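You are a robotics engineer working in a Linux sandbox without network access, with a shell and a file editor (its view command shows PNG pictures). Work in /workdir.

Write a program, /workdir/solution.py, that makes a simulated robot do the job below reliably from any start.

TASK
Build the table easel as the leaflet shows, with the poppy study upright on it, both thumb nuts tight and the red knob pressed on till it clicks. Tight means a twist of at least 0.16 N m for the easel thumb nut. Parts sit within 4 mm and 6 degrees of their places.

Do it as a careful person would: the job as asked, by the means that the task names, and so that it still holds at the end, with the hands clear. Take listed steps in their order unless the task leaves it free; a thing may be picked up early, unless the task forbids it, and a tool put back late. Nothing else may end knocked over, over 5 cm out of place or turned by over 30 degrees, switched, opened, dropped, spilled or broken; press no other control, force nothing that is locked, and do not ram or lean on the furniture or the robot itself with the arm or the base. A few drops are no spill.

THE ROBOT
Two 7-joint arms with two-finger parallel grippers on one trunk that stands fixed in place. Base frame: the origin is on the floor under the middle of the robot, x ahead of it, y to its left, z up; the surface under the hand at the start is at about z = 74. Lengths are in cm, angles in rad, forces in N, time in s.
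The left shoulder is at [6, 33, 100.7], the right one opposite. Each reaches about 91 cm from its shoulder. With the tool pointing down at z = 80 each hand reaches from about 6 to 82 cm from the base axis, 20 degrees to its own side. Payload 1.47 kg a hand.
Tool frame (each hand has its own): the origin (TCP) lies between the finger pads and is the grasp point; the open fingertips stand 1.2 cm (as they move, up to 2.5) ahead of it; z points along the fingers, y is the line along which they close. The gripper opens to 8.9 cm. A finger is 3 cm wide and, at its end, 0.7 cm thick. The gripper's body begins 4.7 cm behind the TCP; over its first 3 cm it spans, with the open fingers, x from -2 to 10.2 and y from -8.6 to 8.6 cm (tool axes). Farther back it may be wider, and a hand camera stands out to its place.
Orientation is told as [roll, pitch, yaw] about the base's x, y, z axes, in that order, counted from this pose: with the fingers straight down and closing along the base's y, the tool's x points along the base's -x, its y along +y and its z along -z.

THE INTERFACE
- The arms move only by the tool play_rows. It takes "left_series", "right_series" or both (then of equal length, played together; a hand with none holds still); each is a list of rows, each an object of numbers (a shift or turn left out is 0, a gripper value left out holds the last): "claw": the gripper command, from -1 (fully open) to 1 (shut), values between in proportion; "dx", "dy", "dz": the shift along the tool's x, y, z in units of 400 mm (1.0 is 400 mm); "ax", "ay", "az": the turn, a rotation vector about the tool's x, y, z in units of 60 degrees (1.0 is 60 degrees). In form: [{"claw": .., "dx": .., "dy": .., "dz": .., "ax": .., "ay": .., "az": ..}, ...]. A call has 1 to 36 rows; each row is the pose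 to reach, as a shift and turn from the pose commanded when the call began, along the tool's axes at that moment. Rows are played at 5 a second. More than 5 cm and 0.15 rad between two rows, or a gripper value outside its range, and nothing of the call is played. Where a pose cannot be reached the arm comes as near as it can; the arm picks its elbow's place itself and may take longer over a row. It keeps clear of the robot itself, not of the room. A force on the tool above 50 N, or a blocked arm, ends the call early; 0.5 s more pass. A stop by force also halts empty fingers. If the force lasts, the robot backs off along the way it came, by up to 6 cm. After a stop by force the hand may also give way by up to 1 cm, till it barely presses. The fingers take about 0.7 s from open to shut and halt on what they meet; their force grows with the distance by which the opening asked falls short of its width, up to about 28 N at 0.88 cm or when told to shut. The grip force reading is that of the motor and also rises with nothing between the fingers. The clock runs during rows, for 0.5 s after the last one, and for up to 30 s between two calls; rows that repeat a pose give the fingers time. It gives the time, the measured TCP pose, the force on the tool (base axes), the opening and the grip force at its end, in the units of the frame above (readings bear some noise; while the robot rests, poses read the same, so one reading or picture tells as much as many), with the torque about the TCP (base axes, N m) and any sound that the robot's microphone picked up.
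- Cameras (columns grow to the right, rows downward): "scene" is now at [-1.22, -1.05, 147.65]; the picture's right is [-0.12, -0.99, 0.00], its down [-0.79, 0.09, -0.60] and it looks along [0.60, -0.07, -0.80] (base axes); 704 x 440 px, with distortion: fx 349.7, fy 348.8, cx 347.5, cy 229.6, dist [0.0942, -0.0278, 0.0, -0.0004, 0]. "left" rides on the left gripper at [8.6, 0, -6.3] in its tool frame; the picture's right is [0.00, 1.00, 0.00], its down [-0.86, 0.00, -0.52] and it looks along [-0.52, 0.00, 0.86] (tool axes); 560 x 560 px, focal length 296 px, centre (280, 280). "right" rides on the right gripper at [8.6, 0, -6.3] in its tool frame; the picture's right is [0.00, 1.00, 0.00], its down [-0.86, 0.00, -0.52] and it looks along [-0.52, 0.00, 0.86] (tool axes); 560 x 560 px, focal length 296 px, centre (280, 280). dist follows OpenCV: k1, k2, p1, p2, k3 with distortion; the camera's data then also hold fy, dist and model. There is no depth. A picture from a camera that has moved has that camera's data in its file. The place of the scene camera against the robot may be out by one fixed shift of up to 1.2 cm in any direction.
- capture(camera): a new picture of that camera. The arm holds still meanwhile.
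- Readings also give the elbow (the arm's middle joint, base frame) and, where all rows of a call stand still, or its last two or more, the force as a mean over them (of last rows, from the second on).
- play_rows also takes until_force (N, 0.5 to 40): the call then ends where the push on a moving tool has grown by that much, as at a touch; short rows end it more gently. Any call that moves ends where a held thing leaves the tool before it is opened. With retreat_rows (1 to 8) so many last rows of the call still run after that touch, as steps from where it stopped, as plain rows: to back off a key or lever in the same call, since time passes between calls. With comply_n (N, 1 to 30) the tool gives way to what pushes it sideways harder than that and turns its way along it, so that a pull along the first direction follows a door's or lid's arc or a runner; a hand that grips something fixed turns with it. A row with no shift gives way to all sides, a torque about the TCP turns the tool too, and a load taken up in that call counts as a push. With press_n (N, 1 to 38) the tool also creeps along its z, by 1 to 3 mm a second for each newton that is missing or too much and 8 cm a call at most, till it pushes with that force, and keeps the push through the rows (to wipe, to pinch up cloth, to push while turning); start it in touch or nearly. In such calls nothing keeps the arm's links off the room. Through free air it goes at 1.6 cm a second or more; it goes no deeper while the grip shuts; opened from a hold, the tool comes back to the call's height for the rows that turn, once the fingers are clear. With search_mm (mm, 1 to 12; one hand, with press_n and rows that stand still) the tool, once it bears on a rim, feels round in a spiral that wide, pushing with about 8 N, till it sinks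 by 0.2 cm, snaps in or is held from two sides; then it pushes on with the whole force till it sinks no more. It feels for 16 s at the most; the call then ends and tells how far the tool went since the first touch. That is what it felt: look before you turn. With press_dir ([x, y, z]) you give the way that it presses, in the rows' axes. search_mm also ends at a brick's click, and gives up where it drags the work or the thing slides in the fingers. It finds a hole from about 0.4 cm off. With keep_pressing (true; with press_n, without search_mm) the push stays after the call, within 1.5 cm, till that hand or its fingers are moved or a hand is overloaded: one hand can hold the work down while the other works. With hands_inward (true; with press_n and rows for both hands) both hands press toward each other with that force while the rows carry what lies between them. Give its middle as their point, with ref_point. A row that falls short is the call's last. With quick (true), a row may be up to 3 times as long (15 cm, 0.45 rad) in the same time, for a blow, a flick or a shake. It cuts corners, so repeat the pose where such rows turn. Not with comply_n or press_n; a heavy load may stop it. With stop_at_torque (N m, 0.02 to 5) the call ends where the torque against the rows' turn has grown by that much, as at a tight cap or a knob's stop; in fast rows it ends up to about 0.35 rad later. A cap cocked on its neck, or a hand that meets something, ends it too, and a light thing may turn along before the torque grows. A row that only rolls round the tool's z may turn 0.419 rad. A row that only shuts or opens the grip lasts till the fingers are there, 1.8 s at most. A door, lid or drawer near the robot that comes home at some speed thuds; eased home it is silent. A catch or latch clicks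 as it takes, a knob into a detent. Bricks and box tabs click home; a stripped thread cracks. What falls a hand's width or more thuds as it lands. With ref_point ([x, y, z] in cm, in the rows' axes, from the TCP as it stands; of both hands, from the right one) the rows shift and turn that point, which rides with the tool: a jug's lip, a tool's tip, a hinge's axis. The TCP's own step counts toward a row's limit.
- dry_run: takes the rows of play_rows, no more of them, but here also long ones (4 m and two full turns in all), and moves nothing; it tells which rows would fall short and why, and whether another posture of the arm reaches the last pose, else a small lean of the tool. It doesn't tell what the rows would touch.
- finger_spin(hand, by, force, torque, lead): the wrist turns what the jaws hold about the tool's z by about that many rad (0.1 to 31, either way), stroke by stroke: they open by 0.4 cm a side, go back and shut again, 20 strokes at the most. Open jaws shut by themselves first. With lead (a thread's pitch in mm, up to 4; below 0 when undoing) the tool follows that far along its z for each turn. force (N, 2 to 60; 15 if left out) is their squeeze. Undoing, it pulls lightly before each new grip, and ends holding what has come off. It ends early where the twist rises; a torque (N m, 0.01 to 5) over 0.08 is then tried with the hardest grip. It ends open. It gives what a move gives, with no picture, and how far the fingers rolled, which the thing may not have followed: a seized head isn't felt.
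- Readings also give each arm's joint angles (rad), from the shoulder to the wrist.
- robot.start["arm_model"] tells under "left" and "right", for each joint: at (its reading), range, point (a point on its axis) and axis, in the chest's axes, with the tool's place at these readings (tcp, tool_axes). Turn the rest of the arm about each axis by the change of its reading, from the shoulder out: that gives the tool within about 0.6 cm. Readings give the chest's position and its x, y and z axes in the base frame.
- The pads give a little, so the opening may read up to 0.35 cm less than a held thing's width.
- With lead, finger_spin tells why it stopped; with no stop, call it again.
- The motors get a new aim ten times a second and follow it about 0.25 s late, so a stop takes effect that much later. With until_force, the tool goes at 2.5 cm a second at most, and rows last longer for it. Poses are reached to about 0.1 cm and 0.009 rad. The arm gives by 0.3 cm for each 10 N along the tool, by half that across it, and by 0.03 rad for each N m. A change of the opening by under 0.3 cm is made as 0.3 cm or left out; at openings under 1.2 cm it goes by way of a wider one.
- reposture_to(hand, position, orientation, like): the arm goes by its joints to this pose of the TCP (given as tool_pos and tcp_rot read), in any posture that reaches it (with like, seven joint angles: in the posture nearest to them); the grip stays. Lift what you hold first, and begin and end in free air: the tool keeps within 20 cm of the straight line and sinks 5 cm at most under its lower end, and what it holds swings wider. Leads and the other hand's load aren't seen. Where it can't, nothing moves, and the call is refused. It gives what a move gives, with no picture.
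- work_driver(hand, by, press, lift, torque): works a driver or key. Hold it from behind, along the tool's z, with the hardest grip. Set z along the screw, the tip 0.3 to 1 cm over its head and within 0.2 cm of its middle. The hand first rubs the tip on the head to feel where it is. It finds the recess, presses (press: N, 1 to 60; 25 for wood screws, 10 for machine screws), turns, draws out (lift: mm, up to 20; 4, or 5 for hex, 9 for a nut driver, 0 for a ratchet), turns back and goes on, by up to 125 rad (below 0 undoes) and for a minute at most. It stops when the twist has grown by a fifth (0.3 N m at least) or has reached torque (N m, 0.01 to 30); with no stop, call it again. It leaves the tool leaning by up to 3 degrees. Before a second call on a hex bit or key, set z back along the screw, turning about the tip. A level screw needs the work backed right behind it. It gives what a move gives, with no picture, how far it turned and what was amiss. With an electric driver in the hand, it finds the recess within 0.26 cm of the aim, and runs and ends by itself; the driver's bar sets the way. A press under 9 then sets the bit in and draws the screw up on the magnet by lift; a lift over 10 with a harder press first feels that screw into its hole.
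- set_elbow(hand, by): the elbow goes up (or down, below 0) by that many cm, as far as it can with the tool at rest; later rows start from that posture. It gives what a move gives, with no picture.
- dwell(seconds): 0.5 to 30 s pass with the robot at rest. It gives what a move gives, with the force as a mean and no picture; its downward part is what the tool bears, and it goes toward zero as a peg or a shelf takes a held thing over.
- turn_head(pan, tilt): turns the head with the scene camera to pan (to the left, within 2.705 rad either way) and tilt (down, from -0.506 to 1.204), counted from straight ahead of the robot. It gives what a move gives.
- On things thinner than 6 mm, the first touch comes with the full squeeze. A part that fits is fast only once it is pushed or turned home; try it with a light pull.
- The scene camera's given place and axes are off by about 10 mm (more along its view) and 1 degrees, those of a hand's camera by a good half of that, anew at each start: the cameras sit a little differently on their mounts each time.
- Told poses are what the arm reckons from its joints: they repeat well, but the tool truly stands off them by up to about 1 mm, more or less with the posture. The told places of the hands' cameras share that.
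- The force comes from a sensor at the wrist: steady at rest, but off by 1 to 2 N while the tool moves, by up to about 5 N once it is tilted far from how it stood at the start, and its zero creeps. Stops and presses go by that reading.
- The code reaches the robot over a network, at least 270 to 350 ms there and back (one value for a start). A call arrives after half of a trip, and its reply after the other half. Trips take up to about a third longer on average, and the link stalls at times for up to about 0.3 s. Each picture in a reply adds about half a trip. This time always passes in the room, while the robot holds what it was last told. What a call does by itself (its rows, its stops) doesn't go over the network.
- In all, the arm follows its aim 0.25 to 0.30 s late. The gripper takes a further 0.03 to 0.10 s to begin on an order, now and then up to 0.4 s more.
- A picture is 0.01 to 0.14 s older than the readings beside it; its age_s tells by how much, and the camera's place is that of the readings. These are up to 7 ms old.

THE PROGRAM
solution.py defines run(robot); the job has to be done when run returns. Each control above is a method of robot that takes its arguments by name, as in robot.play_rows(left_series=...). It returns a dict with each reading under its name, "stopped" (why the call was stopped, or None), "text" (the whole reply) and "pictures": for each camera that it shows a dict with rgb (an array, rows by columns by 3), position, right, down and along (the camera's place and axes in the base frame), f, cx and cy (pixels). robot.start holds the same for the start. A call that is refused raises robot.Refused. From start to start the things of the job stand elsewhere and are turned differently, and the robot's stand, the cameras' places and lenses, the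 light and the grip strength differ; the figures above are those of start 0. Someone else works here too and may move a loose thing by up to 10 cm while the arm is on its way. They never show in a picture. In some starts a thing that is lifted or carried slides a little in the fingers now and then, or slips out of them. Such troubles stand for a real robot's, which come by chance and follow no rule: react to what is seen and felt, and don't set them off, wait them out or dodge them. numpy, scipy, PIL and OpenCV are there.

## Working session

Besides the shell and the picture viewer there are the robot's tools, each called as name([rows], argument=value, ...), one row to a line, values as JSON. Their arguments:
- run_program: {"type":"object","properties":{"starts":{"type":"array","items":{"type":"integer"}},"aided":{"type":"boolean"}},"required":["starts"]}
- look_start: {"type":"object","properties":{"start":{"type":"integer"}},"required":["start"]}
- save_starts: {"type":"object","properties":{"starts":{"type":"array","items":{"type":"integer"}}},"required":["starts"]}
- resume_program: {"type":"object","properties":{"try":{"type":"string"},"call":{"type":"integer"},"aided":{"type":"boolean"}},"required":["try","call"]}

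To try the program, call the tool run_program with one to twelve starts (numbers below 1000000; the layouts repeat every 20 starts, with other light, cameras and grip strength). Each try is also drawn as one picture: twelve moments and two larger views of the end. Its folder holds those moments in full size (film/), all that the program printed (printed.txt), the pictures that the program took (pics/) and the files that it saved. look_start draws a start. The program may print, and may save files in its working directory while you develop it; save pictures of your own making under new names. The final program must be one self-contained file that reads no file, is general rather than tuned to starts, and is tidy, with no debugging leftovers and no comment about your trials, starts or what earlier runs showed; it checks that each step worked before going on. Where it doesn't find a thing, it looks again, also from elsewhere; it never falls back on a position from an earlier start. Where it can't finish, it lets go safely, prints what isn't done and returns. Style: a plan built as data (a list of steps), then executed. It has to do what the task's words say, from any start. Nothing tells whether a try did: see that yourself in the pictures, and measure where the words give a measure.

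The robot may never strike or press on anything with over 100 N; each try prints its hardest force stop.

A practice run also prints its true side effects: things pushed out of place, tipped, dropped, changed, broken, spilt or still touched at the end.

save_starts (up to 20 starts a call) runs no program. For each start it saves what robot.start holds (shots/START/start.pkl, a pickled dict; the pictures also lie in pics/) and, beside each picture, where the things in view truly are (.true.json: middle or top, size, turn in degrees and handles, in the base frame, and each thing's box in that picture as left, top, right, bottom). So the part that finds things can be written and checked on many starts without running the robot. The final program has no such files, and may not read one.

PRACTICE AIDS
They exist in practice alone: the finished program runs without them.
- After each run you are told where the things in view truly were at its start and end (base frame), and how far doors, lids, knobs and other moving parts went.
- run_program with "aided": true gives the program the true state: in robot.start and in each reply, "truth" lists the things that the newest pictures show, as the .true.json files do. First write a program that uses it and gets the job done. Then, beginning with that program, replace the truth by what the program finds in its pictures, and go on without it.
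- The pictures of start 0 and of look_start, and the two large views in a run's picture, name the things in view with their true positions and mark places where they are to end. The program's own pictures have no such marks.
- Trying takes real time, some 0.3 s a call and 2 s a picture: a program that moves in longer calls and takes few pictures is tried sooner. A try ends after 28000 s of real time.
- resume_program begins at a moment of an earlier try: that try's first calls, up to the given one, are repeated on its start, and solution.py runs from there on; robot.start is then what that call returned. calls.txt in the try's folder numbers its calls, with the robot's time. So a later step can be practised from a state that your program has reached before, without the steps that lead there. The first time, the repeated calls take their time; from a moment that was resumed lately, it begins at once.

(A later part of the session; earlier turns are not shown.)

```bash
cd /workdir; cat src/i_handle.py
```

```text
# ---------------------------------------------------------------------------- handling parts

class Handler(Mover):
    """Finds loose parts, takes them up and sets them down."""
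    LIFT = 8 * Z
    work_room = Boxes()    # where parts are better not set down

    def look(self, *arms):
        return [arm.capture(self.other(arm)) for arm in arms]

    def overview(self, arm, spots):
        """Pictures straight down, or nearly so, from camera positions with the hand's yaw and lean."""
        views = []
        for position, yaw, lean in spots:
            T = pose(axes=DOWN) @ turn(Z, yaw) @ turn(Y, lean)
            tools = np.array([shift(*(position - (T @ CAMERA)[:3, 3]))
                              @ T @ turn(Z, slack) for slack in (0, 0.4, -0.4)])
            q, costs = self.postures(arm, tools, self.obstacles(arm))
            best = np.argmin(costs + (0, 1, 1))
            if costs[best] < np.inf:
                self.travel(arm, tools[best], q[best])
                views += self.look(arm)
        return views

    def survey(self, aside=0.0):
        """Pictures of the whole table from both hands."""
        views = []
        for arm, y, side in zip(self.arms, (14, -30), (1, -1)):
            views += self.overview(arm, [((31, y + aside, 116), 0, 0.25),
                                         ((44, y - aside, 116), side * PI / 2, 0.25),
                                         ((60, y + aside, 116), PI, 0.54)])
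        return views

    def views_round(self, point, height=32):
        """Pictures of a place on the table from three sides."""
        arm = self.arms[bool(point[1] < -4)]
        out = (point - arm.linkage.shoulder) * (1, 1, 0)
        middle = arm.linkage.shoulder * (1, 1, 0) + unit(out) * np.clip(np.linalg.norm(out), 32, 58)
        bearing = -np.arctan2(out[1], out[0])
        spots = []
        for swing, lean in ((PI, 0.54), (PI / 2, 0.3), (-PI / 2, 0.3)):
            side = (pose(axes=DOWN) @ turn(Z, bearing + swing))[:3, 0]
            spots.append((middle + (TABLE + height) * Z + side * (0.54 - lean) * height,
                          bearing + swing, lean))
        return self.overview(arm, spots)

    def take_stock(self):
        """Calibrates the cameras and finds everything, looking again for what is missing."""
        scene, views = self.scene, []
        for aside in (0, 9, -9):
            views += self.survey(aside)
            if not scene.base.guess and scene.calibrate(views):
                for arm in self.arms[::-1]:
                    x, y = scene.base.T[:2, 3]
                    views += self.overview(arm, [((min(x - 3, 62), y, 106), PI, 0.54)])
                scene.calibrate(views)
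            if scene.base.guess:
                scene.chart_table(views)
                scene.take_stock(views)
                scene.refine(views)
                scene.chart_table(views)
            LOG("missing", [t.kind.name for t in scene.things if not t.guess])
            if len(scene.known()) == len(scene.things):
                return
        raise Trouble("not found: " + ", ".join(t.kind.name for t in scene.things if not t.guess))

    def relocate(self, thing, near):
        """Looks for a thing that is not where it was thought to be."""
        thing.guess, thing.carrier, views = None, None, []
        for more in (lambda: self.look(*self.arms), lambda: self.views_round(near), self.survey,
                     lambda: self.survey(9)):
            views += more()
            if self.scene.find(thing, views, ways=None):
                LOG("found again:", thing.kind.name, thing.T[:3, 3])
                return
        raise Trouble(f"the {thing.kind.name} cannot be found")

    def picks(self, thing, wishes):
        """Stances for taking a thing where it is; a grip that has failed on it costs more."""
        parts = [thing.T @ T for T in thing.kind.turns]
        found = self.stances(wishes, parts, self.LIFT, self.scene.boxes([thing]))
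        for stance in found:
            stance.cost += thing.misses[stance.arm, stance.grip]
        return sorted(found, key=lambda stance: stance.cost)

    def sight(self, arm, thing):
        """Measures a loose thing from where the hand stands; tells whether it is there."""
        guess, before, views = thing.guess, thing.guess.T, self.look(arm)
        for wide in (1.5, 4):
            guess.T = before
            if self.scene.measure(views, [thing], wide)[0] > 0.55:
                return True
        guess.T = before
        return False

    def grasp(self, thing, stance):
        """Closes the hand on a thing. If a look shows it elsewhere, it is only found again."""
        arm, grip = stance.arm, stance.grip
        opening = grip.width + 2 * grip.play
        LOG("grasp", thing.kind.name, arm.side, thing.kind.grips.index(grip), round(stance.cost, 2), stance.T[:3, 3])
        self.travel(arm, stance.hover, stance.q, stance.sweep(), opening)
        if not self.sight(arm, thing):
            self.relocate(thing, thing.T[:3, 3])
            return False
        part = thing.T @ thing.kind.turns[stance.tag]
        if thing.kind.axis is not None:
            part = pose(part[:3, 3], aligned(stance.T @ inv(grip.T), part, thing.kind.axis))
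        goal = part @ grip.T
        LOG("off by", gap(goal, stance.T))
        if (gap(goal, stance.T) > np.array([1.0, 0.2])).any():
            return False
        sides = hand_boxes(opening + 2).at(along(goal, self.LIFT, [0.35, 0.6]))
        above = pose(self.LIFT * (1 if sides.touch(self.scene.boxes([thing]), 0.5) else 0.6)) @ goal
        arm.move(above, opening=opening)
        if arm.move(goal, step=0.5, until_force=5) and self.still_there(arm, thing):
            arm.set_fingers(0)
            if -0.5 < arm.opening - grip.width < 0.3:
                thing.set(inv(arm.tool) @ part, arm, shift(0, 0, finger_reach(grip.width) - 0.7))
                arm.load, arm.grip = thing, grip
                return True
            arm.set_fingers(opening)
        LOG("missed")
        thing.misses[arm, grip] += 1
        arm.move(pose(self.LIFT) @ goal)
        return False

    def still_there(self, arm, thing):
        """Whether a last look from between the open fingers leaves no doubt about the thing."""
        seen, nudge = self.scene.sightings(thing, self.look(arm)), Guess(cm=0.1, rad=0.01)
        seen[0].chain = seen[0].chain + [nudge]
        fit(seen, [nudge])
        LOG("still there", len(seen[0]), support(seen), SHOW([seen[0].view], seen))
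        return len(seen[0]) < 40 or support(seen) > 0.45

    def take(self, thing, stance):
        """Grasps and lifts a thing, and sees how it sits in the fingers."""
        if not self.grasp(thing, stance):
            return False
        arm = stance.arm
        arm.move(pose(Z) @ arm.aim, pose(self.LIFT) @ arm.aim)
        self.check_load(arm)
        return True

    def check_load(self, arm, *others, untouched=False):
        """Measures the held thing anew, with any things that it is to meet."""
        things = [arm.load, *others]
        if not arm.holds():
            raise Trouble(f"the {arm.load.kind.name} is no longer in the fingers")
        views = self.look(arm, self.other(arm)) if others else self.look(arm)
        guesses = [t.guess for t in things] + [view.chain[1] for view in views]
        before, results = [(g.T, g.home, g.cov) for g in guesses], []
        for bounds in (1, 3, 8):
            for guess, state in zip(guesses, before):
                guess.T, guess.home, guess.cov = state
            shares = self.scene.measure(views, things, bounds, untouched and bounds == 1)
            results.append((shares[0] - 0.05 * np.log(bounds), bounds, shares, [g.T for g in guesses]))
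            if results[-1][0] > 0.68:
                break
        _, bounds, shares, poses = max(results, key=lambda result: result[0])
        for guess, T in zip(guesses, poses):
            guess.T = T
        LOG("bounds", bounds)
        LOG("in hand", to_twist(inv(arm.load.guess.nominal) @ arm.load.guess.T))
        if bounds > 1:
            arm.load.guess.settle((1, 0, 1, 0, 1, 0))
        if others and shares[-1] < 0.55:
            self.scene.base.guess = None
            raise Trouble("the base is not where it was")

    def held(self, arm):
        """The grip that the hand has on its load, as last seen."""
        return Grip(inv(arm.load.local), arm.grip.width, 0, arm.grip.play)

    def let_go(self, arm, grip):
        arm.load, arm.engaged = None, False
        arm.set_fingers(min(grip.width + 2 * grip.play, WIDE_OPEN))
        self.withdraw(arm, 1.5)

    def set_down(self, arm, stance):
        """Carries the load to a stance over the table and leaves it there."""
        thing = arm.load
        self.travel(arm, stance.hover, stance.q, stance.sweep())
        part = stance.T @ inv(stance.grip.T)
        self.check_load(arm)
        goal = part @ inv(thing.local)
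        arm.move(pose(2 * Z) @ goal, pose(0.8 * Z) @ goal, step=2.5)
        arm.move(pose(-0.3 * Z) @ goal, step=0.12, until_force=2.5)
        thing.set(part)
        self.let_go(arm, arm.grip)

    def spots(self, thing, keep_out):
        """Free places on the table for a thing, the likeliest to serve first."""
        scene, kind = self.scene, thing.kind
        x, y = np.mgrid[scene.near_edge + 3:78:3, -54:40:3].reshape(2, -1)
        points = np.column_stack([x, y, np.full(len(x), TABLE)])
        reach = np.min([np.linalg.norm((points - arm.linkage.shoulder)[:, :2], axis=1)
                        for arm in self.arms], 0)
        cost = 0.03 * np.linalg.norm(points - thing.T[:3, 3], axis=1) + ((reach - 46) / 14) ** 2
        yaws = np.arange(12) * PI / 6 if kind.axis is not Z else [0]
        poses = np.array([pose(p) @ turn(Z, yaw) @ kind.rests[0] for p in points for yaw in yaws])
        boxes = kind.shape.body.at(poses)
        gaps = np.minimum(boxes.clearance(scene.boxes([thing])), boxes.clearance(keep_out) + 1.0)
        cells = np.clip(Chart.cells(boxes.grown(0.5).corners()), 0, np.array(Chart.SIZE) - 1)
        gaps[~ndimage.binary_erosion(scene.bare, iterations=4)[cells[..., 0], cells[..., 1]].all(1)] = 0
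        gaps[(boxes.middle - boxes.extent())[:, 1] < -50] = 0
        gaps = gaps.reshape(len(poses), -1).min(1)
        cost = np.repeat(cost, len(yaws)) + 0.5 * (3 - gaps) + self.random.uniform(0, 0.6, len(poses))
        order = np.argsort(cost + 3 * (kind.shape.body.gaps(poses, self.work_room) < 0))
        return poses[order[gaps[order] > 1.3]]

    def putting(self, thing, nows, laters, keep_out):
        """A stance for setting a thing down with one of the wishes in nows (with their costs),
        such that one of those in laters can take it up again."""
        spots, turns, things = self.spots(thing, keep_out), thing.kind.turns, self.scene.boxes([thing])
        size = 24 if len(turns) < 8 else 4
        for first in range(0, min(len(spots), 16 * size), size):
            parts = [T @ spin for T in spots[first:first + size] for spin in turns]
            again = {}
            for s in self.stances(laters, parts, self.LIFT, things)[::-1]:
                again[s.tag // len(turns)] = s.cost + laters[s.arm, s.grip]
            parts = [T for k, T in enumerate(parts) if k // len(turns) in again]
            options = [(s.cost + nows[s.arm, s.grip] + again[sorted(again)[s.tag // len(turns)]], s)
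                       for s in (self.stances(nows, parts, self.LIFT, things) if parts else [])]
            if options:
                return min(options, key=lambda option: option[0])[1]
        raise Trouble(f"there is no free place for the {thing.kind.name}")

    def set_aside(self, arm, laters, keep_out=Boxes()):
        self.set_down(arm, self.putting(arm.load, {(arm, self.held(arm)): 0}, laters, keep_out))

    def shift_thing(self, thing, laters, keep_out=Boxes()):
        """Moves a loose thing to a place from which one of the wishes in laters can take it."""
        for _ in range(4):
            picks = {}
            for s in self.picks(thing, list(itertools.product(self.arms, thing.kind.grips)))[::-1]:
                picks[s.arm, s.grip] = s
            if not picks:
                raise Trouble(f"no hand can get at the {thing.kind.name}")
            nows = {wish: s.cost for wish, s in sorted(picks.items(), key=lambda p: p[1].cost)[:8]}
            put = self.putting(thing, nows, laters, keep_out)
            if self.take(thing, picks[put.arm, put.grip]):
                found = self.stances([(put.arm, self.held(put.arm))], [put.T @ inv(put.grip.T)],
                                     self.LIFT, self.scene.boxes([thing]))
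                if found:
                    self.set_down(put.arm, found[0])
                else:
                    self.set_aside(put.arm, laters, keep_out)
                return
        raise Trouble(f"the {thing.kind.name} could not be taken up")

    def handy(self, kind):
        """The wishes with which a kind of part is usually built in."""
        return {(arm, grip): grip.cost for arm in self.arms for grip in kind.grips if grip.cost < 0.5}

    def clear(self, boxes):
        """Moves the loose parts that lie within the boxes to places outside them."""
        for thing in self.scene.movable():
            if thing.shape.hull.at(thing.T).touch(boxes):
                LOG("clearing", thing.kind.name)
                self.shift_thing(thing, self.handy(thing.kind), boxes.grown(0.5))
```

```bash
cd /workdir; cat src/j_build.py
```

```text
# ---------------------------------------------------------------------------- the plan

@dataclass(eq=False)
class Step:
    """One step of the leaflet.

    seat: the part's pose on the base. approach: where it comes from, in the base's axes.
    gates: the holes or posts that it meets on the way, each as a list of (point on the part,
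    name of an earlier step, point on that step's part). way: its direction of travel, in its own
    axes. finish: the Builder method that brings it home from the last gate.
    """
    name: str
    kind: str
    seat: np.ndarray = None
    approach: tuple = ()
    gates: tuple = ()
    finish: str = "bottom_out"
    way: tuple = (0, 0, -1)
    drop: float = 0.0
    force: float = 8.0
    peek: tuple = ()


FOOT = 0.8    # height of the uprights' and the mast's feet in the base
THREAD_PITCH = 1.0    # mm
NUT_TORQUE = 0.22    # N m, with a margin over the 0.16 that counts as tight
O = (0, 0, 0)
SIDES = (("right", 7.5), ("left", -7.5))
PLAN = [
    Step("base", "base"),
    *(Step(f"{side} upright", "upright", shift(x, 2, FOOT), (0, 0, 5.2),
           [[(O, "base", (x, 2, 2.8))]]) for side, x in SIDES),
    *(Step(f"{side} brace", "brace", shift(x, 4.825, 0.8), (0, 1.8, 5),
           [[((0, 0.225, 0), "base", (x, 5.05, 2.8))]]) for side, x in SIDES),
    *(Step(f"{side} pin", "pin", shift(x, 2, FOOT + 5.6), (0, -6.4, 0),
           [[((0, 2.6, 0), f"{side} upright", (0, -0.8, 5.6))]], "slide_home", (0, 1, 0), force=2.0)
      for side, x in SIDES),
    Step("ledge", "ledge", shift(0, 1.05, FOOT + 6), (0, 0, 16),
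         [[((x, 0.95, 0), f"{side} upright", (0, 0, 17.3)) for side, x in SIDES]],
         peek=(0, -3.5, 3.6)),
    Step("mast", "mast", shift(0, 2, FOOT), (0, 0, 10.7),
         [[(O, "ledge", (0, 0.95, 1.4))], [(O, "base", (0, 2, 2.8))]]),
    Step("cross rail", "rail", shift(0, 2, FOOT + 17.3), (0, 0, 9.3),
         [[(O, "mast", (0, 0, 23.6))],
          [((x, 0, 0), f"{side} upright", (0, 0, 19.7)) for side, x in SIDES]], peek=(0, -3, 2)),
    *(Step(f"{side} washer", "washer", shift(x, 2, FOOT + 18.5), (0, 0, 4),
           [[(O, f"{side} upright", (0, 0, 19.7))]], drop=0.35) for side, x in SIDES),
    *(Step(f"{side} thumb nut", "nut", shift(x, 2, FOOT + 18.8), (0, 0, 4),
           [[(O, f"{side} upright", (0, 0, 19.7))]], "screw_down") for side, x in SIDES),
    Step("poppy study", "study", shift(0, -0.62, FOOT + 7.42) @ turn(X, -0.08), (0, -2, 4),
         [[(O, "ledge", (0, -1.65, 2.2))]]),
    Step("top clamp", "clamp", shift(0, 1.5, FOOT + 20.5), (0, 0, 6.2),
         [[((0, 0.5, 0.6), "mast", (0, 0, 23.6))]]),
    Step("red knob", "knob", shift(0, 2, FOOT + 23.6), (0, 0, 3.6),
         [[(O, "mast", (0, 0, 24.4))]], "click_on"),
    Step("water pot", "pot", shift(-7, -5, 0.8), (0, -1, 5), [[(O, "base", (-7, -5, 2.8))]]),
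    Step("brush beaker", "beaker", shift(7, -5, 0.8), (0, -1, 5), [[(O, "base", (7, -5, 2.8))]]),
]


# ---------------------------------------------------------------------------- building

def flat(x, y, yaw):
    """A pose on the table, or an array of them."""
    T = np.tile(SAME, np.shape(x) + (1, 1))
    T[..., :3, :3] = Rotation.from_rotvec(np.multiply.outer(yaw, Z)).as_matrix()
    T[..., 0, 3], T[..., 1, 3], T[..., 2, 3] = x, y, TABLE
    return T


class Builder(Handler):
    """Carries out the steps of the plan."""
    WORK_ROOM = Boxes.of(((-16, -20, 0), (16, 14, 9)))
    STANDOFF = 0.45

    def __init__(self, robot):
        super().__init__(robot, Scene())
        self.built = {}
        self.site = None

    # ---- the base is turned side-on to the robot, so that one hand has each of its faces

    def base_tracks(self, goals):
        """Ways for the base to the goals, as rows of (x, y, yaw), each with a cost."""
        T = self.scene.base.T
        start, share = np.r_[T[:2, 3], yaw_of(T)], np.linspace(0, 1, 9)[1:, None]
        for goal in goals:
            for dx, dy, turned in [(None, None, 0.5), (0, 5, 0), (0, -5, 0)] + list(
                    itertools.product((-8, -4), (-4, 0, 4), (0, 0.3))):
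                via = (start + goal) / 2 if dx is None else start + (dx, dy, turned * (goal - start)[2])
                length = np.linalg.norm((via - start)[:2]) + np.linalg.norm((goal - via)[:2])
                yield (0.05 * length + 0.3 * (dx is not None),
                       np.vstack([start + share * (via - start), via + share * (goal - via)]))

    def best_tracks(self, goals):
        """For each goal the way that disturbs the fewest parts and no fixture, and its cost."""
        scene, base = self.scene, self.scene.base
        costs, tracks = map(np.array, zip(*self.base_tracks(goals)))
        swept = base.shape.hull.at(flat(*tracks.reshape(-1, 3).T))
        for thing in scene.known([base] + scene.riders()):
            boxes = thing.shape.body.at(thing.T)
            now = base.shape.hull.at(base.T).clearance(boxes)[0]
            gaps = swept.clearance(boxes, 2).reshape(len(tracks), -1)
            costs += (gaps.min(1) < min(1.0, now - 0.2)) * (3 if thing in scene.movable() else 100)
        overhang = scene.near_edge - (swept.middle - swept.extent())[:, 0].reshape(len(tracks), -1)
        costs += 100 * (overhang[:, -1] > -0.5)
        best = costs.reshape(len(goals), -1).argmin(1) + np.arange(len(goals)) * len(costs) // len(goals)
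        return tracks[best], costs[best]

    def rehearse(self, site):
        """How awkward the steps would be for the arms with the base at a site."""
        scene, base, costs = self.scene, flat(*site), []
        gone, built = scene.movable() + [scene.base], scene.base.shape.hull.at(base)
        for step in PLAN[1:]:
            wishes = self.fitting(KINDS[step.kind])
            if step.kind in ("pin", "study"):
                for thing in scene.every(step.kind):
                    wishes = {(s.arm, s.grip): 0 for s in self.picks(thing, wishes)} or wishes
                gone = gone + scene.every(step.kind)
            found = self.seatings(step, wishes, base, scene.boxes(gone) + built)
            costs.append(found[0].cost if found else 50)
            built += KINDS[step.kind].shape.hull.at(base @ step.seat)
        LOG("rehearsed", site, round(sum(costs), 1), np.round(costs, 1))
        return sum(costs)

    def choose_site(self):
        """A place for the base at which the hands can do every step."""
        sites = np.array(list(itertools.product(np.arange(44, 60, 2.5), np.arange(-16, 9, 3.0),
                                                (-0.3, -0.15, 0, 0.15, 0.3))))
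        costs = self.best_tracks(sites)[1]
        promise, tried = costs + (((sites - (51, -6, 0)) / (6, 7, 0.25)) ** 2).sum(1), []
        while promise.min() < 100 and len(tried) < (4 if min(tried, default=[50])[0] < 50 else 14):
            k = promise.argmin()
            tried.append((costs[k] + self.rehearse(sites[k]), k))
            promise += 4 * np.exp(-(((sites - sites[k]) / (3, 3.5, 0.18)) ** 2).sum(1))
        if not tried:
            raise Trouble("there is no room to turn the base")
        return sites[min(tried)[1]]

    def drag(self, track):
        """Drags the base along as much of the track as one grip allows."""
        base, options = self.scene.base, []
        obstacles = self.scene.room() + self.scene.boxes([base] + self.scene.riders())
        for stance in self.picks(base, list(itertools.product(self.arms, base.kind.grips))):
            linkage, tools = stance.arm.linkage, track @ stance.grip.T
            hand = hand_boxes(stance.grip.width + 2 * stance.grip.play)
            gaps = hand.gaps(tools, obstacles)
            q, count = linkage.follow(stance.q[None], stance.T[None])[0], 0
            for tool, room in zip(tools, gaps):
                q, reached = linkage.follow(q, tool[None], 5)
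                if (not reached[0] or room < 0.4 or linkage.strain(q)[0][0] > 2
                        or linkage.links(q).touch(obstacles, 1.5)):
                    break
                count += 1
            options.append((stance.cost - 5 * count / len(track), count, stance))
        _, count, stance = min([o for o in options if o[1]] or [(0, 0, None)], key=lambda o: o[0])
        if not count:
            raise Trouble("no hand can get at the base")
        arm = stance.arm
        swept = hand_boxes(WIDE_OPEN).at(track[:count] @ stance.grip.T)
        if self.other(arm).boxes().touch(swept.grown(12)):
            self.retire(self.other(arm))
        if self.grasp(base, stance):
            LOG("drag", count, "of", len(track))
            try:
                lifted = [pose(0.12 * Z) @ T @ inv(base.local) for T in track[:count]]
                arm.play(arm.path(pose(0.12 * Z) @ arm.aim, *lifted, step=1.8)
                         + [pose(-0.12 * Z) @ lifted[-1]])
            finally:
                base.set(SAME, pivot=SAME)
                T = arm.tool @ inv(stance.grip.T)
                base.guess = Guess(flat(*T[:2, 3], yaw_of(T)))
                self.let_go(arm, stance.grip)
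            arm.move(pose(self.LIFT / 2) @ arm.aim)
            self.spread(arm)
            if not self.sight(arm, base):
                self.relocate(base, base.T[:3, 3])

    def place_base(self):
        """Brings the base to its site, or back there if it has strayed far."""
        base = self.scene.base
        if self.site is None:
            self.site = self.choose_site()
            self.work_room = self.WORK_ROOM.at(flat(*self.site))
        for _ in range(7):
            if (gap(base.T, flat(*self.site)) < np.array((3, 0.2) if self.built else (1.2, 0.08))).all():
                base.seat, self.built["base"] = SAME, base
                return
            for arm in self.arms:
                if arm.load:
                    self.set_aside(arm, self.handy(arm.load.kind))
            tracks, costs = self.best_tracks([self.site])
            LOG("base track", costs[0], tracks[0][[7, 15]])
            if costs[0] > 100:
                self.site = None
                raise Trouble("the base's way is blocked")
            self.clear(base.shape.hull.grown(0.75).at(flat(*tracks[0].T)))
            self.drag(flat(*tracks[0].T))
        raise Trouble("the base could not be turned")

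    # ---- fetching a part

    def fitting(self, kind):
        """The wishes with which a kind of part may be built in."""
        return [(arm, grip) for arm in self.arms for grip in kind.grips if grip.cost < 5]

    def seatings(self, step, wishes, base, things):
        """Stances for putting a part in its place. An arm that reaches round to the other arm's
        side of the easel leaves that little room to watch from."""
        seat = base @ step.seat @ pose(-step.drop * np.array(step.way))
        found = self.stances(wishes, [seat @ T for T in KINDS[step.kind].turns],
                             base[:3, :3] @ step.approach, things)
        for s in found:
            wrist = moved(s.T, -22 * Z) - seat[:3, 3]
            s.cost += 0.15 * max(-wrist[1] * np.sign(s.arm.linkage.shoulder[1]), 0)
        return sorted(found, key=lambda stance: stance.cost)

    def fetch(self, step):
        """Gets the step's part into a hand so that it can be put in place; gives that stance."""
        scene, kind = self.scene, KINDS[step.kind]

        def seatings(wishes, without):
            return self.seatings(step, wishes, scene.base.T, scene.boxes(without))

        for _ in range(8):
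            for arm in self.arms:
                if arm.load and arm.load.kind is kind:
                    found = seatings([(arm, self.held(arm))], [arm.load])
                    if found:
                        return found[0]
                if arm.load:
                    self.set_aside(arm, self.handy(arm.load.kind))
            things = [t for t in scene.loose() if t.kind is kind]
            finals = {(s.arm, s.grip): s.cost
                      for s in seatings(self.fitting(kind), things if len(things) == 1 else [])[::-1]}
            if not finals:
                blocked = seatings(self.fitting(kind), scene.movable())
                if not blocked:
                    raise Trouble("no hand reaches the place")
                self.clear(blocked[0].sweep().grown(1.2))
                continue
            options = [(s.cost + finals[s.arm, s.grip], thing, s)
                       for thing in things for s in self.picks(thing, finals)]
            if options:
                self.take(*min(options, key=lambda option: option[0])[1:])
            else:
                LOG("relay", kind.name)
                self.shift_thing(things[0], finals)
        raise Trouble(f"no {kind.name} could be taken up in a way that serves")

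    # ---- putting it in

    def gate_pose(self, step, gate):
        """The pose in which the part just meets a gate."""
        hosts = [self.built[name] for _, name, _ in gate]
        own = np.array([point for point, _, _ in gate], float)
        theirs = np.array([moved(host.T, point) for host, (_, _, point) in zip(hosts, gate)])
        if len(gate) == 1:
            axes = (hosts[0].T @ inv(hosts[0].seat) @ step.seat)[:3, :3]
        else:
            axes = (self.scene.base.T @ step.seat)[:3, :3]
            across = (theirs[0] - theirs[1]) @ axes
            axes = axes @ turn(Z, np.arctan2(across[1], across[0]))[:3, :3]
        return pose(theirs.mean(0) - axes @ own.mean(0), axes)

    def hosts(self, gate):
        return list({self.built[name]: None for name in [n for _, n, _ in gate] + ["base"]})

    def blindness(self, tools, subjects, points, way):
        """How far, in cm, cameras on hands at these poses leave the part's place against its
        hosts in doubt, across its way. Subjects are (shape, pose), the part first."""
        fixed = Boxes.join(shape.core.at(T) for shape, T in subjects) + self.scene.boxes(
            [arm.load for arm in self.arms], "core")
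        hands = Boxes.join(hand_boxes(opening).at(tool)[:-3] for tool, opening in tools)
        total = np.tile(np.eye(3) / 0.3 ** 2, (len(points), 1, 1))
        for tool, _ in tools:
            camera = tool @ CAMERA
            eye, known = camera[:3, 3], np.tile(np.eye(3), (2, len(points), 1, 1))
            for k, (shape, T) in enumerate(subjects):
                edge, tangents = shape.outline(moved(inv(T), eye), 0.03)
                edge, tangents = moved(T, edge), tangents @ T[:3, :3].T
                local = moved(inv(camera), edge)
                keep = (abs(local[:, :2]).max(1) < 0.85 * local[:, 2]) & ~(fixed + hands).hide(edge, eye)
                pull = unit(np.cross(tangents, edge - eye)) * 500 / np.linalg.norm(local, axis=1)[:, None]
                near = keep / (1 + (np.linalg.norm(edge - points[:, None], axis=2) / 3.5) ** 2)
                known[min(k, 1)] += np.einsum("pn,ni,nj->pij", near, pull, pull)
            total += np.linalg.inv(np.linalg.inv(known).sum(0))
        across = np.eye(3) - 0.9 * np.outer(way, way)
        return np.sqrt(np.einsum("ij,pji->p", across, np.linalg.inv(total)).max())

    def watch(self, step, gate, stance):
        """Brings the free hand's camera to where it best sees the part meet the gate."""
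        arm, watcher = stance.arm, self.other(stance.arm)
        meeting = self.gate_pose(step, gate)
        way = meeting[:3, :3] @ step.way
        part = pose(-self.STANDOFF * way) @ meeting
        holder = part @ arm.load.kind.turns[stance.tag] @ inv(arm.load.local)
        points = moved(meeting, [point for point, _, _ in gate])
        subjects = [(arm.load.shape, part)] + [(host.shape, host.T) for host in self.hosts(gate)]
        taken = stance.sweep() + arm.boxes() + arm.load.shape.hull.at(part)
        spread = np.ptp(points, axis=0).max()

        def flaw(tool):
            return 40 * self.blindness([(holder, arm.opening), (tool, WIDE_OPEN)], subjects, points, way)

        if not self.take_viewpoint(watcher, points.mean(0), taken, flaw,
                                   reach=(14 + spread / 4, 24 + spread / 4)):
            self.retire(watcher)

    def line_up(self, step, gate, stance):
        """Brings the part to just before a gate, by sight; gives the way and the distance left."""
        arm, thing = stance.arm, stance.arm.load
        own, spin = [point for point, _, _ in gate], inv(thing.kind.turns[stance.tag])
        if step.peek and gate is step.gates[0]:
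            goal = self.gate_pose(step, gate) @ pose(step.peek) @ inv(thing.T @ spin) @ arm.tool
            arm.move(pose(max(goal[2, 3] - arm.aim[2, 3], 0) * Z) @ arm.aim, goal, step=2)
        for attempt in range(8):
            self.check_load(arm, *self.hosts(gate), untouched=attempt > 0)
            wanted = self.gate_pose(step, gate) @ pose(-self.STANDOFF * np.array(step.way))
            off = moved(inv(wanted) @ thing.T @ spin, own) - own
            way, ahead = wanted[:3, :3] @ step.way, (off @ step.way).mean()
            aside = np.linalg.norm(np.cross(off, step.way), axis=1).max()
            LOG("line up", off.round(3).tolist(), to_twist(inv(wanted) @ thing.T @ spin)[3:])
            if (aside < 0.03 + 0.02 * attempt and abs(ahead) < 0.25
                    and gap(wanted, thing.T @ spin)[1] < 0.025):
                return way, self.STANDOFF - ahead
            goal = wanted @ inv(thing.T @ spin) @ arm.tool
            detour = [pose(way * ahead) @ goal] if ahead < -0.5 else []
            arm.move(*detour, goal, step=1.2)
        raise Trouble(f"the {step.kind} cannot be lined up")

    def push(self, arm, way, distance, force, step=0.1):
        """Moves along a way until the push grows by force; gives how far the tool went."""
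        start = arm.tool[:3, 3]
        arm.move(pose(distance * way) @ arm.aim, step=step, until_force=force)
        LOG("pushed", round((arm.tool[:3, 3] - start) @ way, 2), "of", round(distance, 2))
        return (arm.tool[:3, 3] - start) @ way

    def feel(self, arm, way, force):
        """Lets the part feel round for its hole; gives how far it went on."""
        start = arm.tool[:3, 3]
        if force > 7:
            arm.press([arm.aim], way, force, search_mm=3)
        else:
            side = unit(np.cross(way, (1, 2, 3)))
            spiral = [pose(0.03 * np.sqrt(k) * moved(turn(way, 2.2 * np.sqrt(8 * k)), side)) @ arm.aim
                      for k in range(30)]
            arm.press(spiral + [arm.aim] * 2, way, force)
        LOG("felt", arm.tool[:3, 3] - start, arm.force)
        return (arm.tool[:3, 3] - start) @ way

    def enter(self, step, gate, stance):
        """Gets the part into a gate; gives the way and how deep it went."""
        arm = stance.arm
        for attempt in range(4):
            way, before = self.line_up(step, gate, stance)
            depth = self.push(arm, way, before + 0.6, min(step.force, 3)) - before
            if 0.1 < depth < 0.5:
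                depth += self.push(arm, way, 0.7 - depth, min(step.force + 1, 5))
            if depth < 0.35:
                depth += self.feel(arm, way, step.force)
            if depth > 0.35:
                return way, depth
            arm.move(pose(-(depth + self.STANDOFF) * way) @ arm.aim)
        raise Trouble(f"the {step.kind} does not go in")

    def remaining(self, step, gate):
        """How far the part travels from a gate to its seat."""
        point, name, host_point = gate[0]
        way = step.seat[:3, :3] @ step.way
        return (moved(step.seat, point) - moved(self.built[name].seat, host_point)) @ way

    def bottom_out(self, step, stance):
        gate = step.gates[-1]
        way, depth = self.enter(step, gate, stance)
        left = self.remaining(step, gate) - step.drop - depth
        if left > 0.9:
            left -= self.push(stance.arm, way, left - 0.5, 7, step=0.4)
        if left > -0.3:
            left -= self.push(stance.arm, way, left + 0.4, 4)
        LOG("left", left)
        if left > 0.35:
            raise Trouble(f"the {step.kind} is stuck on its way")

    def slide_home(self, step, stance):
        gate = step.gates[-1]
        way, depth = self.enter(step, gate, stance)
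        left = self.remaining(step, gate) - depth
        if left - self.push(stance.arm, way, left, 4, step=0.25) > 0.25:
            raise Trouble(f"the {step.kind} is stuck on its way")

    def screw_down(self, step, stance):
        """Sets the nut on its stud and turns it till it is tight."""
        arm = stance.arm
        way, before = self.line_up(step, step.gates[-1], stance)
        self.push(arm, way, before + 0.7, 3)
        for _ in range(5):
            arm.command("finger_spin", hand=arm.side, by=31, lead=THREAD_PITCH, torque=NUT_TORQUE)
            arm.aim = arm.tool
            LOG("SPIN", arm.tool[:3, 3], arm.reply.get("fingers rolled"), arm.reply.get("strokes"), arm.reply.get("heard"))
            if "torque asked for" in (arm.reply["stopped"] or ""):
                return
        raise Trouble("the nut does not get tight")

    def click_on(self, step, stance):
        """Presses the knob on, harder each time, till it is heard to click."""
        arm = stance.arm
        way, before = self.line_up(step, step.gates[-1], stance)
        self.push(arm, way, before + 0.5, 5)
        for force in (15, 15, 10, 8):
            self.push(arm, way, 1.5, force, step=0.2)
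            LOG("CLICK", arm.tool[:3, 3], arm.force, arm.reply.get("heard"))
            if arm.reply.get("heard"):
                return
        raise Trouble("the knob does not click")

    def put_in(self, step):
        stance = self.fetch(step)
        arm, thing = stance.arm, stance.arm.load
        LOG("seating", arm.side, round(stance.cost, 2))
        self.travel(arm, stance.hover, stance.q, stance.sweep())
        arm.engaged = True
        for gate in step.gates:
            self.watch(step, gate, stance)
            if gate is not step.gates[-1]:
                self.enter(step, gate, stance)
        getattr(self, step.finish)(step, stance)
        thing.seat = step.seat
        thing.set(step.seat, self.scene.base, step.seat)
        self.built[step.name] = thing
        self.let_go(arm, arm.grip)
        self.spread(arm)
        self.scene.measure(self.look(*self.arms), [thing, self.scene.base], 2)
        LOG("seated", step.name, to_twist(inv(step.seat) @ thing.local))

    def recover(self):
        """Backs both hands off and finds out where things are after a mishap."""
        scene, near = self.scene, 50 * X
        for arm in self.arms:
            if arm.load:
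                arm.play([arm.aim] * 3, 0)
            if arm.load and not arm.holds():
                arm.load.guess, arm.load, near = None, None, arm.tool[:3, 3]
            self.withdraw(arm, 1.5)
            self.spread(arm)
            arm.engaged = False
        for thing in scene.things:
            if not thing.guess:
                self.relocate(thing, flat(*self.site)[:3, 3] if thing is scene.base else near)

    def do(self, step):
        """Carries out a step, starting it afresh after a mishap."""
        for attempt in range(4):
            try:
                if attempt:
                    self.recover()
                self.place_base()
                if step.name not in self.built:
                    self.put_in(step)
                return
            except Trouble as trouble:
                LOG("TROUBLE", trouble)
                reason = str(trouble)
        raise Trouble(reason)
```

```bash
cd /workdir; cat rp.py ed.py mk.py devrun.py; ls runs/016_start25 | head -40
```

```text
"""replay helpers: rebuilds views from a run's log"""
from dev import *
VERB=[1]
def LOG(*a):
    if VERB[0]: print(*[np.round(x,3).tolist() if isinstance(x,(float,np.ndarray,np.floating)) else x for x in a])
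def SHOW(*a): return ''
exec(compile(source(),'all.py','exec')); open('all.py','w').write(source())
class Replay:
    class Refused(Exception): pass
    def __init__(s,d):
        s.d=d if d.startswith('runs') else 'runs/'+d; s.o=log(s.d); s.start=s.o[0][3]; s.L={e[0]:e for e in s.o}
        s.b=Builder(s)
    def state(s,name):
        st=pickle.load(open(f'{s.d}/state_{name}.pkl','rb')); b=s.b; sc=b.scene
        for t,(c,g,o,seat) in zip(sc.things,st['things']):
            t.carrier=sc.base if c=='base' else None; t.offset=o; t.seat=seat
            if g is not None: t.guess=Guess(g[1]); t.guess.T=g[0]
        sc.top,sc.bare,sc.near_edge,b.site=st['top'],st['bare'],st['edge'],st['site']
        b.built={k:sc.things[i] for k,i in st['built'].items()}
        for a,T in zip(b.arms,st['mounts']): a.mount.T=T
        s.at(st['call']); return b
    def at(s,n):
        e=[e for e in s.o if e[0]<=n and isinstance(e[3],dict) and 'left_tool_pos' in e[3]][-1]
        for a in s.b.arms: a.read(e[3]); a.aim=a.tool
    def capture(s,camera): return {'pictures':{camera:picture(s.d,s.L[s.n])}}
    def view(s,n):
        s.at(n); s.n=n; arm=s.b.arms[s.L[n][2]['camera']=='right']; v=arm.capture(s.b.other(arm)); v.call=n; v.side=arm.side; return v
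    def captures(s,a=0,b=1e9): return [e[0] for e in s.o if e[1]=='capture' and a<=e[0]<=b]
def sub(f,a,b,n=1):
    f='/workdir/src/'+f if '/' not in f else f
    s=open(f).read(); assert s.count(a)>=1,(f,a); assert n!=1 or s.count(a)==1,('ambiguous',f,a); open(f,'w').write(s.replace(a,b))
def between(f,a,b,new):
    """replaces from the start of a up to (not including) b"""
    f='/workdir/src/'+f if '/' not in f else f
    s=open(f).read(); i=s.index(a); j=s.index(b,i+1) if b else len(s); open(f,'w').write(s[:i]+new+s[j:])
"""mk.py [until] [resume state]: writes the development solution.py"""
import sys, dev
until=sys.argv[1] if len(sys.argv)>1 else ''; res=sys.argv[2] if len(sys.argv)>2 else ''
extra=open(sys.argv[3]).read() if len(sys.argv)>3 else ''
open('/workdir/solution.py','w').write(dev.source()+open('logger.py').read()+open('devrun.py').read()+f'UNTIL={until!r}\nRESUME={res and "/workdir/"+res!r}\n'+extra)
# development harness, appended to the sources by mk.py
import pickle, time, traceback, os
_F = open("dbg.txt", "w"); _ROBOT = [None]; _N = [0]
def _fmt(x):
    if isinstance(x, np.ndarray): return np.array2string(x, precision=3, suppress_small=True, max_line_width=300).replace("\n", "")
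    if isinstance(x, (float, np.floating)): return f"{x:.3f}"
    if isinstance(x, (tuple, list)): return "[" + " ".join(map(_fmt, x)) + "]"
    return str(x)
def LOG(*a):
    r = _ROBOT[0]; _F.write(f"{r.n:4d} {r.t:6.1f} " + " ".join(map(_fmt, a)) + "\n"); _F.flush()
def SHOW(views, sightings):
    _N[0] += 1
    out = []
    for v in views:
        out.append((v.call, [(s.linearise([])[0].astype('f4'), s.miss.astype('f4'), s.trust.astype('f4')) for s in sightings if s.view is v and len(s)]))
    with open("show.pkl", "ab") as f: pickle.dump((_N[0], out), f)
    return f"#{_N[0]}"
_capture = Arm.capture
def _cap(self, other):
    v = _capture(self, other); v.call = _ROBOT[0].n; return v
Arm.capture = _cap
def save_state(b, name):
    sc = b.scene; ref = lambda c: None if c is None else ('base' if c is sc.base else c.side)
    st = dict(things=[(ref(t.carrier), None if t.guess is None else (t.guess.T, t.guess.nominal), t.offset, t.seat) for t in sc.things],
              top=sc.top, bare=sc.bare, edge=sc.near_edge, site=b.site, built={k: sc.things.index(t) for k, t in b.built.items()},
              mounts=[a.mount.T for a in b.arms], model={k: _START[k] for k in ("arm_model", "chest position", "chest axes")},
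              pos=[_ROBOT[0].last[s + "_tool_pos"] for s in ("left", "right")], call=_ROBOT[0].n)
    pickle.dump(st, open(f"state_{name.replace(' ', '_')}.pkl", "wb")); LOG("STATE", name)
def load_state(b, st):
    sc = b.scene
    for t, (c, g, o, seat) in zip(sc.things, st["things"]):
        t.carrier = sc.base if c == 'base' else None; t.offset = o; t.seat = seat
        if g is not None: t.guess = Guess(g[1]); t.guess.T = g[0]
    sc.top, sc.bare, sc.near_edge, b.site = st["top"], st["bare"], st["edge"], st["site"]
    b.built = {k: sc.things[i] for k, i in st["built"].items()}
    for a, T in zip(b.arms, st["mounts"]): a.mount.T = T
def run(robot):
    global _START
    robot = _ROBOT[0] = Logged(robot); st = None
    if RESUME:
        st = pickle.load(open(RESUME, "rb")); robot.start = {**st["model"], **robot.start}; robot.n = st["call"]
    _START = robot.start
    b = Builder(robot); done = None
    try:
        if st: load_state(b, st)
        else: b.take_stock(); save_state(b, "stock")
        for step in PLAN:
            if step.name in b.built: continue
            LOG("==== STEP", step.name)
            b.do(step); done = step.name; save_state(b, step.name)
            if step.name == UNTIL: break
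    except Trouble as e:
        LOG("TROUBLE", traceback.format_exc()); print("trouble:", e)
    except Exception as e:
        LOG("CRASH", traceback.format_exc()); print("crash:", repr(e))
    print("done up to", done, "t", robot.t, "wall", round(time.time() - robot.t0))
calls.txt
dbg.txt
film
film.png
log.pkl
pics
printed.txt
show.pkl
solution.py
state_base.pkl
state_cross_rail.pkl
state_ledge.pkl
state_left_brace.pkl
state_left_pin.pkl
state_left_thumb_nut.pkl
state_left_upright.pkl
state_left_washer.pkl
state_mast.pkl
state_poppy_study.pkl
state_red_knob.pkl
state_right_brace.pkl
state_right_pin.pkl
state_right_thumb_nut.pkl
state_right_upright.pkl
state_right_washer.pkl
state_stock.pkl
state_top_clamp.pkl
```

```bash
cd /workdir; cat sh.py fake.py fk.sh lg.sh st.py
```

```text
"""sh.py rundir n [n...] : overlays of measurement numbers (show.pkl) -> v/s.png ; options -s scale -f (full frame)"""
from dev import *
a=sys.argv[1:]; scale=3; full='-f' in a; a=[x for x in a if x!='-f']; raw='-r' in a; a=[x for x in a if x!='-r']; box=None
if '-s' in a: i=a.index('-s'); scale=float(a[i+1]); del a[i:i+2]
if '-b' in a: i=a.index('-b'); box=int(a[i+1]); del a[i:i+2]
ims=[];labs=[]
for x in a:
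    if not x.lstrip('c').isdigit():
        d=x if x.startswith('runs') else 'runs/'+x; L={e[0]:e for e in log(d)}; S={}
        if os.path.exists(d+'/show.pkl'):
            f=open(d+'/show.pkl','rb')
            while 1:
                try: n,o=pickle.load(f); S[n]=o
                except Exception: break
        continue
    for call,ss in (S[int(x)] if x.isdigit() else [(int(x[1:]),[])]):
        im=cv2.imread(L[call][3]['file']); im=cv2.resize(im,None,fx=scale,fy=scale,interpolation=cv2.INTER_CUBIC); im=(255*(im/255.)**.8).astype(np.uint8).copy()
        for px,miss,trust in ss if not raw else []:
            for p,m,t in zip(px,miss,trust): cv2.circle(im,tuple(np.round(((p+.5)*scale-.5)*16).astype(int)),14,(0,255,0) if abs(m)<1.2 and t>.3 else (0,0,255),-1,cv2.LINE_AA,4)
        if not ss and x.isdigit() and not full: continue
        if ss and not full:
            p=ss[0][0]; lo=p.min(0)-35; hi=p.max(0)+35
            if box: c=(lo+hi)/2; lo=c-box/2; hi=c+box/2
            lo=(np.maximum(lo,0)*scale).astype(int); hi=(hi*scale).astype(int); im=im[lo[1]:hi[1],lo[0]:hi[0]]
        ims.append(im); labs.append(f'{d[5:]} #{x} c{call}')
tile(ims,'v/s.png',1700,labs)
"""plans whole jobs against a kinematic stand-in for the robot, without pictures"""
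from dev import *
import traceback
VERB=[0]; T0=[0.]
def LOG(*a):
    if VERB[0]>1 or VERB[0] and a[0] in('grasp','clearing','relay','base track','rehearsed','drag','seating','viewpoints','viewpoint failed:','====',"retire","TROUBLE"): print('   ',round(T0[0]),*[np.round(x,2).tolist() if isinstance(x,(float,np.ndarray,np.floating)) else x for x in a])
def SHOW(*a): return ''
exec(compile(source(),'all.py','exec')); open('all.py','w').write(source())
class Fake:
    class Refused(Exception): pass
    def __init__(s,start):
        s.start=start; s.state={k:v for k,v in start.items() if k not in('pictures','text')}; s.state['stopped']=None; s.state['text']=''; s.state['heard']='x'; s.t=0; s.L={k:Linkage(start,k) for k in('left','right')}; s.short=0
    def put(s,side,T,q):
        s.state[side+'_tool_pos']=T[:3,3].copy(); s.state[side+'_tcp_rot']=Rotation.from_matrix(T[:3,:3]@DOWN).as_euler('xyz'); s.state[side+'_joint angles']=q; T0[0]=s.t; return dict(s.state)
    def reposture_to(s,hand,position,orientation,like):
        s.t+=1.1+seconds(np.array(like),np.array(s.state[hand+'_joint angles']))
        return s.put(hand,pose(position,Rotation.from_euler('xyz',orientation).as_matrix()@DOWN),np.array(like))
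    def play_rows(s,until_force=None,**k):
        side='left' if 'left_series' in k else 'right'; arm=s.b.arms[side=='right']; q=arm.joints[None]; rows=k[side+'_series']; s.t+=1+.2*len(rows)
        for r in rows:
            T=arm.aim@from_twist(np.array([r[c] for c in('dx','dy','dz','ax','ay','az')])*np.repeat([40,PI/3],3)); q,ok=s.L[side].follow(q,T[None])
            if not ok[0]: s.short+=1; print('      row falls short',side,T[:3,3].round(1),q.round(2)); break
        if 'claw' in r: s.state[side+'_opening']=max(4.45*(1-r['claw']),s.width if r['claw']>.99 else 0)
        return s.put(side,T,q[0])
    def finger_spin(s,hand,**k): s.t+=150; return dict(s.state,stopped='torque asked for')
class FB(Builder):
    def look(s,*arms): s.robot.t+=.4*len(arms); return []
    def still_there(s,*a): return True
    def grasp(s,thing,stance): s.robot.width=stance.grip.width; return super().grasp(thing,stance)
def job(n):
    r=Fake(load(n)); b=r.b=FB(r); b.robot=r; sc=b.scene; sc.measure=lambda views,things,wide=1,u=0:[1]*len(things)
    M,th,sc.bare,sc.top,sc.near_edge=pickle.load(open(f'v/scene{n}.pkl','rb'))
    for t,(name,T) in zip(sc.things,th): assert t.kind.name==name; t.set(T)
    sc.base.guess=Guess(sc.base.T); sc.base.offset=SAME
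    t0=time.time(); events=[]
    sh=b.shift_thing
    def shift_thing(thing,*a): events.append(thing.kind.name); return sh(thing,*a)
    b.shift_thing=shift_thing
    dr=b.drag
    def drag(track): events.append('DRAG'); return dr(track)
    b.drag=drag
    try:
        for step in PLAN: LOG('====',step.name); b.do(step)
        res='ok'
    except Trouble as e:
        res=f'{step.name}: {e}'
        if VERB[0]: traceback.print_exc(limit=-3)
    print(n,res,'| site',np.round(b.site,2) if b.site is not None else None,'t',round(r.t),'cpu',round(time.time()-t0),'short',r.short,events,flush=True)
    return b
def plot(b,label=''):
    S=5; im=np.full((100*S,130*S,3),255,np.uint8); P=lambda c:np.int32(np.c_[(55-c[:,1])*S,(105-c[:,0])*S])
    ii,jj=np.nonzero(b.scene.bare); pts=P(np.c_[Chart.ORIGIN[0]+ii*.3,Chart.ORIGIN[1]+jj*.3]); ok=((pts>=0)&(pts<(130*S-2,100*S-2))).all(1)
    for d in((0,0),(0,1),(1,0),(1,1)): im[pts[ok,1]+d[0],pts[ok,0]+d[1]]=225
    for t in b.scene.known():
        for c in t.shape.hull.at(t.T).corners(): cv2.polylines(im,[cv2.convexHull(P(c))],True,(0,0,200) if t.carrier else (150,60,0),1,cv2.LINE_AA)
        if not t.carrier: cv2.putText(im,t.kind.name[:4],tuple(P(t.T[None,:3,3])[0]+(4,-4)),0,.35,(0,0,0),1)
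    for a in b.arms:
        for c in a.boxes().corners(): cv2.polylines(im,[cv2.convexHull(P(c))],True,(0,170,0),1,cv2.LINE_AA)
    cv2.putText(im,label,(5,15),0,.5,(0,0,0),1); return im
if __name__=='__main__':
    a=sys.argv[1:]; VERB[0]=a.count('-v'); a=[int(x) for x in a if x!='-v']
    for n in a or [n for n in range(20) if os.path.exists(f'v/scene{n}.pkl')]: b=job(n); cv2.imwrite(f'v/fk{n}.png',plot(b,str(n)))
#!/bin/bash
# fake-plan layouts on both cores
cd /workdir; printf "%s\n" "$@" | xargs -P2 -I{} sh -c 'python3 fake.py {} 2>&1 | tail -3 | cut -c1-220' | sort -n
#!/bin/bash
# lg.sh run from-pattern [lines]: compact log
grep -v "^ *[0-9]* *[0-9.]*       " runs/$1/dbg.txt | sed -n "/$2/,\$p" | grep -v "^  File\|^    \S\|^     *[~^]\| None force" | sed 's/stopped in row \([0-9]*\) ([a-z]* hand): the force on the tool changed by as much as was asked;.* force \[/TOUCH \1 [/; s/  */ /g' | cut -c1-170 | head -${3:-80}
"""st.py batch step-pattern: one line per run and step"""
import sys,re,glob
for d in sorted(glob.glob(f'runs/{sys.argv[1]}_*')):
    cur=None; out={}
    for l in open(d+'/dbg.txt'):
        w=l.split()
        if len(w)<3 or not w[0].isdigit(): continue
        t=' '.join(w[2:])
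        if t.startswith('==== STEP'): cur=t[10:]; out[cur]=[]; n=0; continue
        if cur is None: continue
        o=out[cur]
        if t.startswith('grasp'): o.append(f'G:{w[3][:3]}{w[4][0]}{w[5]}')
        elif t.startswith('line up'): n+=1
        elif t.startswith('pushed'): o.append((f'L{n} ' if n else '')+f'p{float(w[3]):.2f}/{float(w[5]):.2f}'); n=0
        elif t.startswith('felt'): o.append('F'+re.sub(r'\s+',' ',t[5:t.index(']')+1]))
        elif t.startswith('left ') and len(w)==4: o.append(f'left{float(w[3]):.2f}')
        elif t.startswith('TROUBLE the') or t.startswith('TROUBLE no'): o.append('!!'+t[8:38])
        elif t.startswith('missed'): o.append('MISS')
        elif t.startswith('bounds') and w[3]!='1': o.append('b'+w[3])
        elif t.startswith('seated'): o.append('S'+' '.join(f'{float(x):.2f}' for x in re.findall(r'-?\d+\.\d*(?:e-?\d+)?',t)))
    for k,o in out.items():
        if re.search(sys.argv[2],k): print(d.split('start')[1],k[:7],' '.join(o)[:int(sys.argv[3]) if len(sys.argv)>3 else 230])
```

```bash
cd /workdir; cat > x1.py <<'E'
from rp import *
import glob
for d in sorted(glob.glob('runs/016_*')):
    r=Replay(d)
    try: st=pickle.load(open(d+'/state_stock.pkl','rb'))
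    except Exception: continue
    out=[]
    for a,M in zip(r.b.arms,st['mounts']):
        p=r.start['pictures'][a.side]
        axes=np.column_stack([p[k] for k in('right','down','along')])
        told=inv(a.tool)@pose(p['position'],Rotation.from_matrix(axes).as_matrix())
        out.append('%s told %s true %s f %.1f'%(a.side[0],np.round(to_twist(inv(CAMERA)@told)*[1,1,1,10,10,10],2),np.round(to_twist(inv(CAMERA)@told@M)*[1,1,1,10,10,10],2),p['f']))
    print(d[-2:],' | '.join(out))
E
python3 x1.py; cat runs/016_start25/printed.txt | tail -5
```

```text
20 l told [-0.05  0.08 -0.02  0.02  0.    0.  ] true [-0.76  0.45 -0.01  0.04 -0.07  0.06] f 296.3 | r told [-0.02 -0.01  0.    0.01  0.    0.01] true [ 0.12  0.34 -0.95 -0.04  0.06 -0.05] f 296.3
21 l told [-0.1   0.12 -0.07 -0.   -0.   -0.  ] true [-0.49 -0.02  0.93 -0.03 -0.01 -0.  ] f 296.3 | r told [-0.   -0.01  0.   -0.   -0.01  0.  ] true [ 0.3   0.07 -0.1   0.07  0.   -0.08] f 296.3
25 l told [-0.01 -0.06 -0.14 -0.   -0.   -0.02] true [-0.09 -0.52  0.7   0.02  0.04 -0.05] f 296.3 | r told [-0.02 -0.04  0.69  0.01  0.01 -0.02] true [-0.32 -0.06 -1.54  0.02 -0.03 -0.03] f 296.3
28 l told [-0.04  0.08  0.01  0.02 -0.   -0.01] true [ 0.26 -0.32 -0.08 -0.09  0.04  0.12] f 296.3 | r told [ 0.01 -0.01  0.01  0.01 -0.    0.  ] true [ 0.16 -0.43 -0.33  0.05  0.05  0.  ] f 296.3
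30 l told [ 0.02  0.1  -0.01 -0.01 -0.01 -0.  ] true [-0.49  0.23  0.2   0.09 -0.    0.07] f 296.3 | r told [-0.01  0.03  0.03  0.   -0.01  0.  ] true [-0.13 -0.1  -0.94 -0.    0.02  0.04] f 296.3
31 l told [-0.1   0.03 -0.07  0.01  0.01  0.02] true [-0.26 -0.33 -0.35  0.07  0.05 -0.02] f 296.3 | r told [-0.01 -0.    0.03  0.01  0.02  0.02] true [ 0.28 -0.15  0.74 -0.01  0.09 -0.02] f 296.3
32 l told [-0.08 -0.04 -0.12  0.01  0.   -0.01] true [ 0.42 -0.13 -0.09 -0.06  0.03 -0.  ] f 296.3 | r told [ 0.02  0.01  0.02  0.    0.   -0.  ] true [-0.05 -0.72 -0.98  0.05  0.06 -0.11] f 296.3
35 l told [ 0.11  0.09 -0.05  0.   -0.    0.02] true [ 0.35  0.51 -0.59  0.06 -0.09  0.12] f 296.3 | r told [ 0.01 -0.03  0.01 -0.   -0.    0.02] true [-0.4   0.08 -0.4  -0.01  0.    0.09] f 296.3
37 l told [-0.09  0.01 -0.06 -0.02 -0.02  0.01] true [ 0.16  0.02  0.68  0.07 -0.07 -0.08] f 296.3 | r told [-0.04 -0.02  0.02 -0.02 -0.01  0.01] true [ 0.9   0.13  0.24 -0.01  0.11  0.02] f 296.3
38 l told [-0.03 -0.   -0.11  0.02 -0.01  0.02] true [-0.36 -0.5  -0.12 -0.05 -0.02  0.05] f 296.3 | r told [ 0.   -0.02  0.02  0.01  0.    0.  ] true [ 0.44  0.24 -0.1   0.06 -0.01  0.01] f 296.3
39 l told [ 0.03  0.1  -0.03 -0.01  0.02 -0.01] true [ 0.13  0.1  -0.11 -0.07  0.12  0.04] f 296.3 | r told [ 0.   -0.    0.04 -0.01  0.02 -0.  ] true [-0.17  0.21 -0.5  -0.03  0.05  0.08] f 296.3
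trouble: no pot could be taken up in a way that serves
done up to red knob t 1994.1 wall 6891
```

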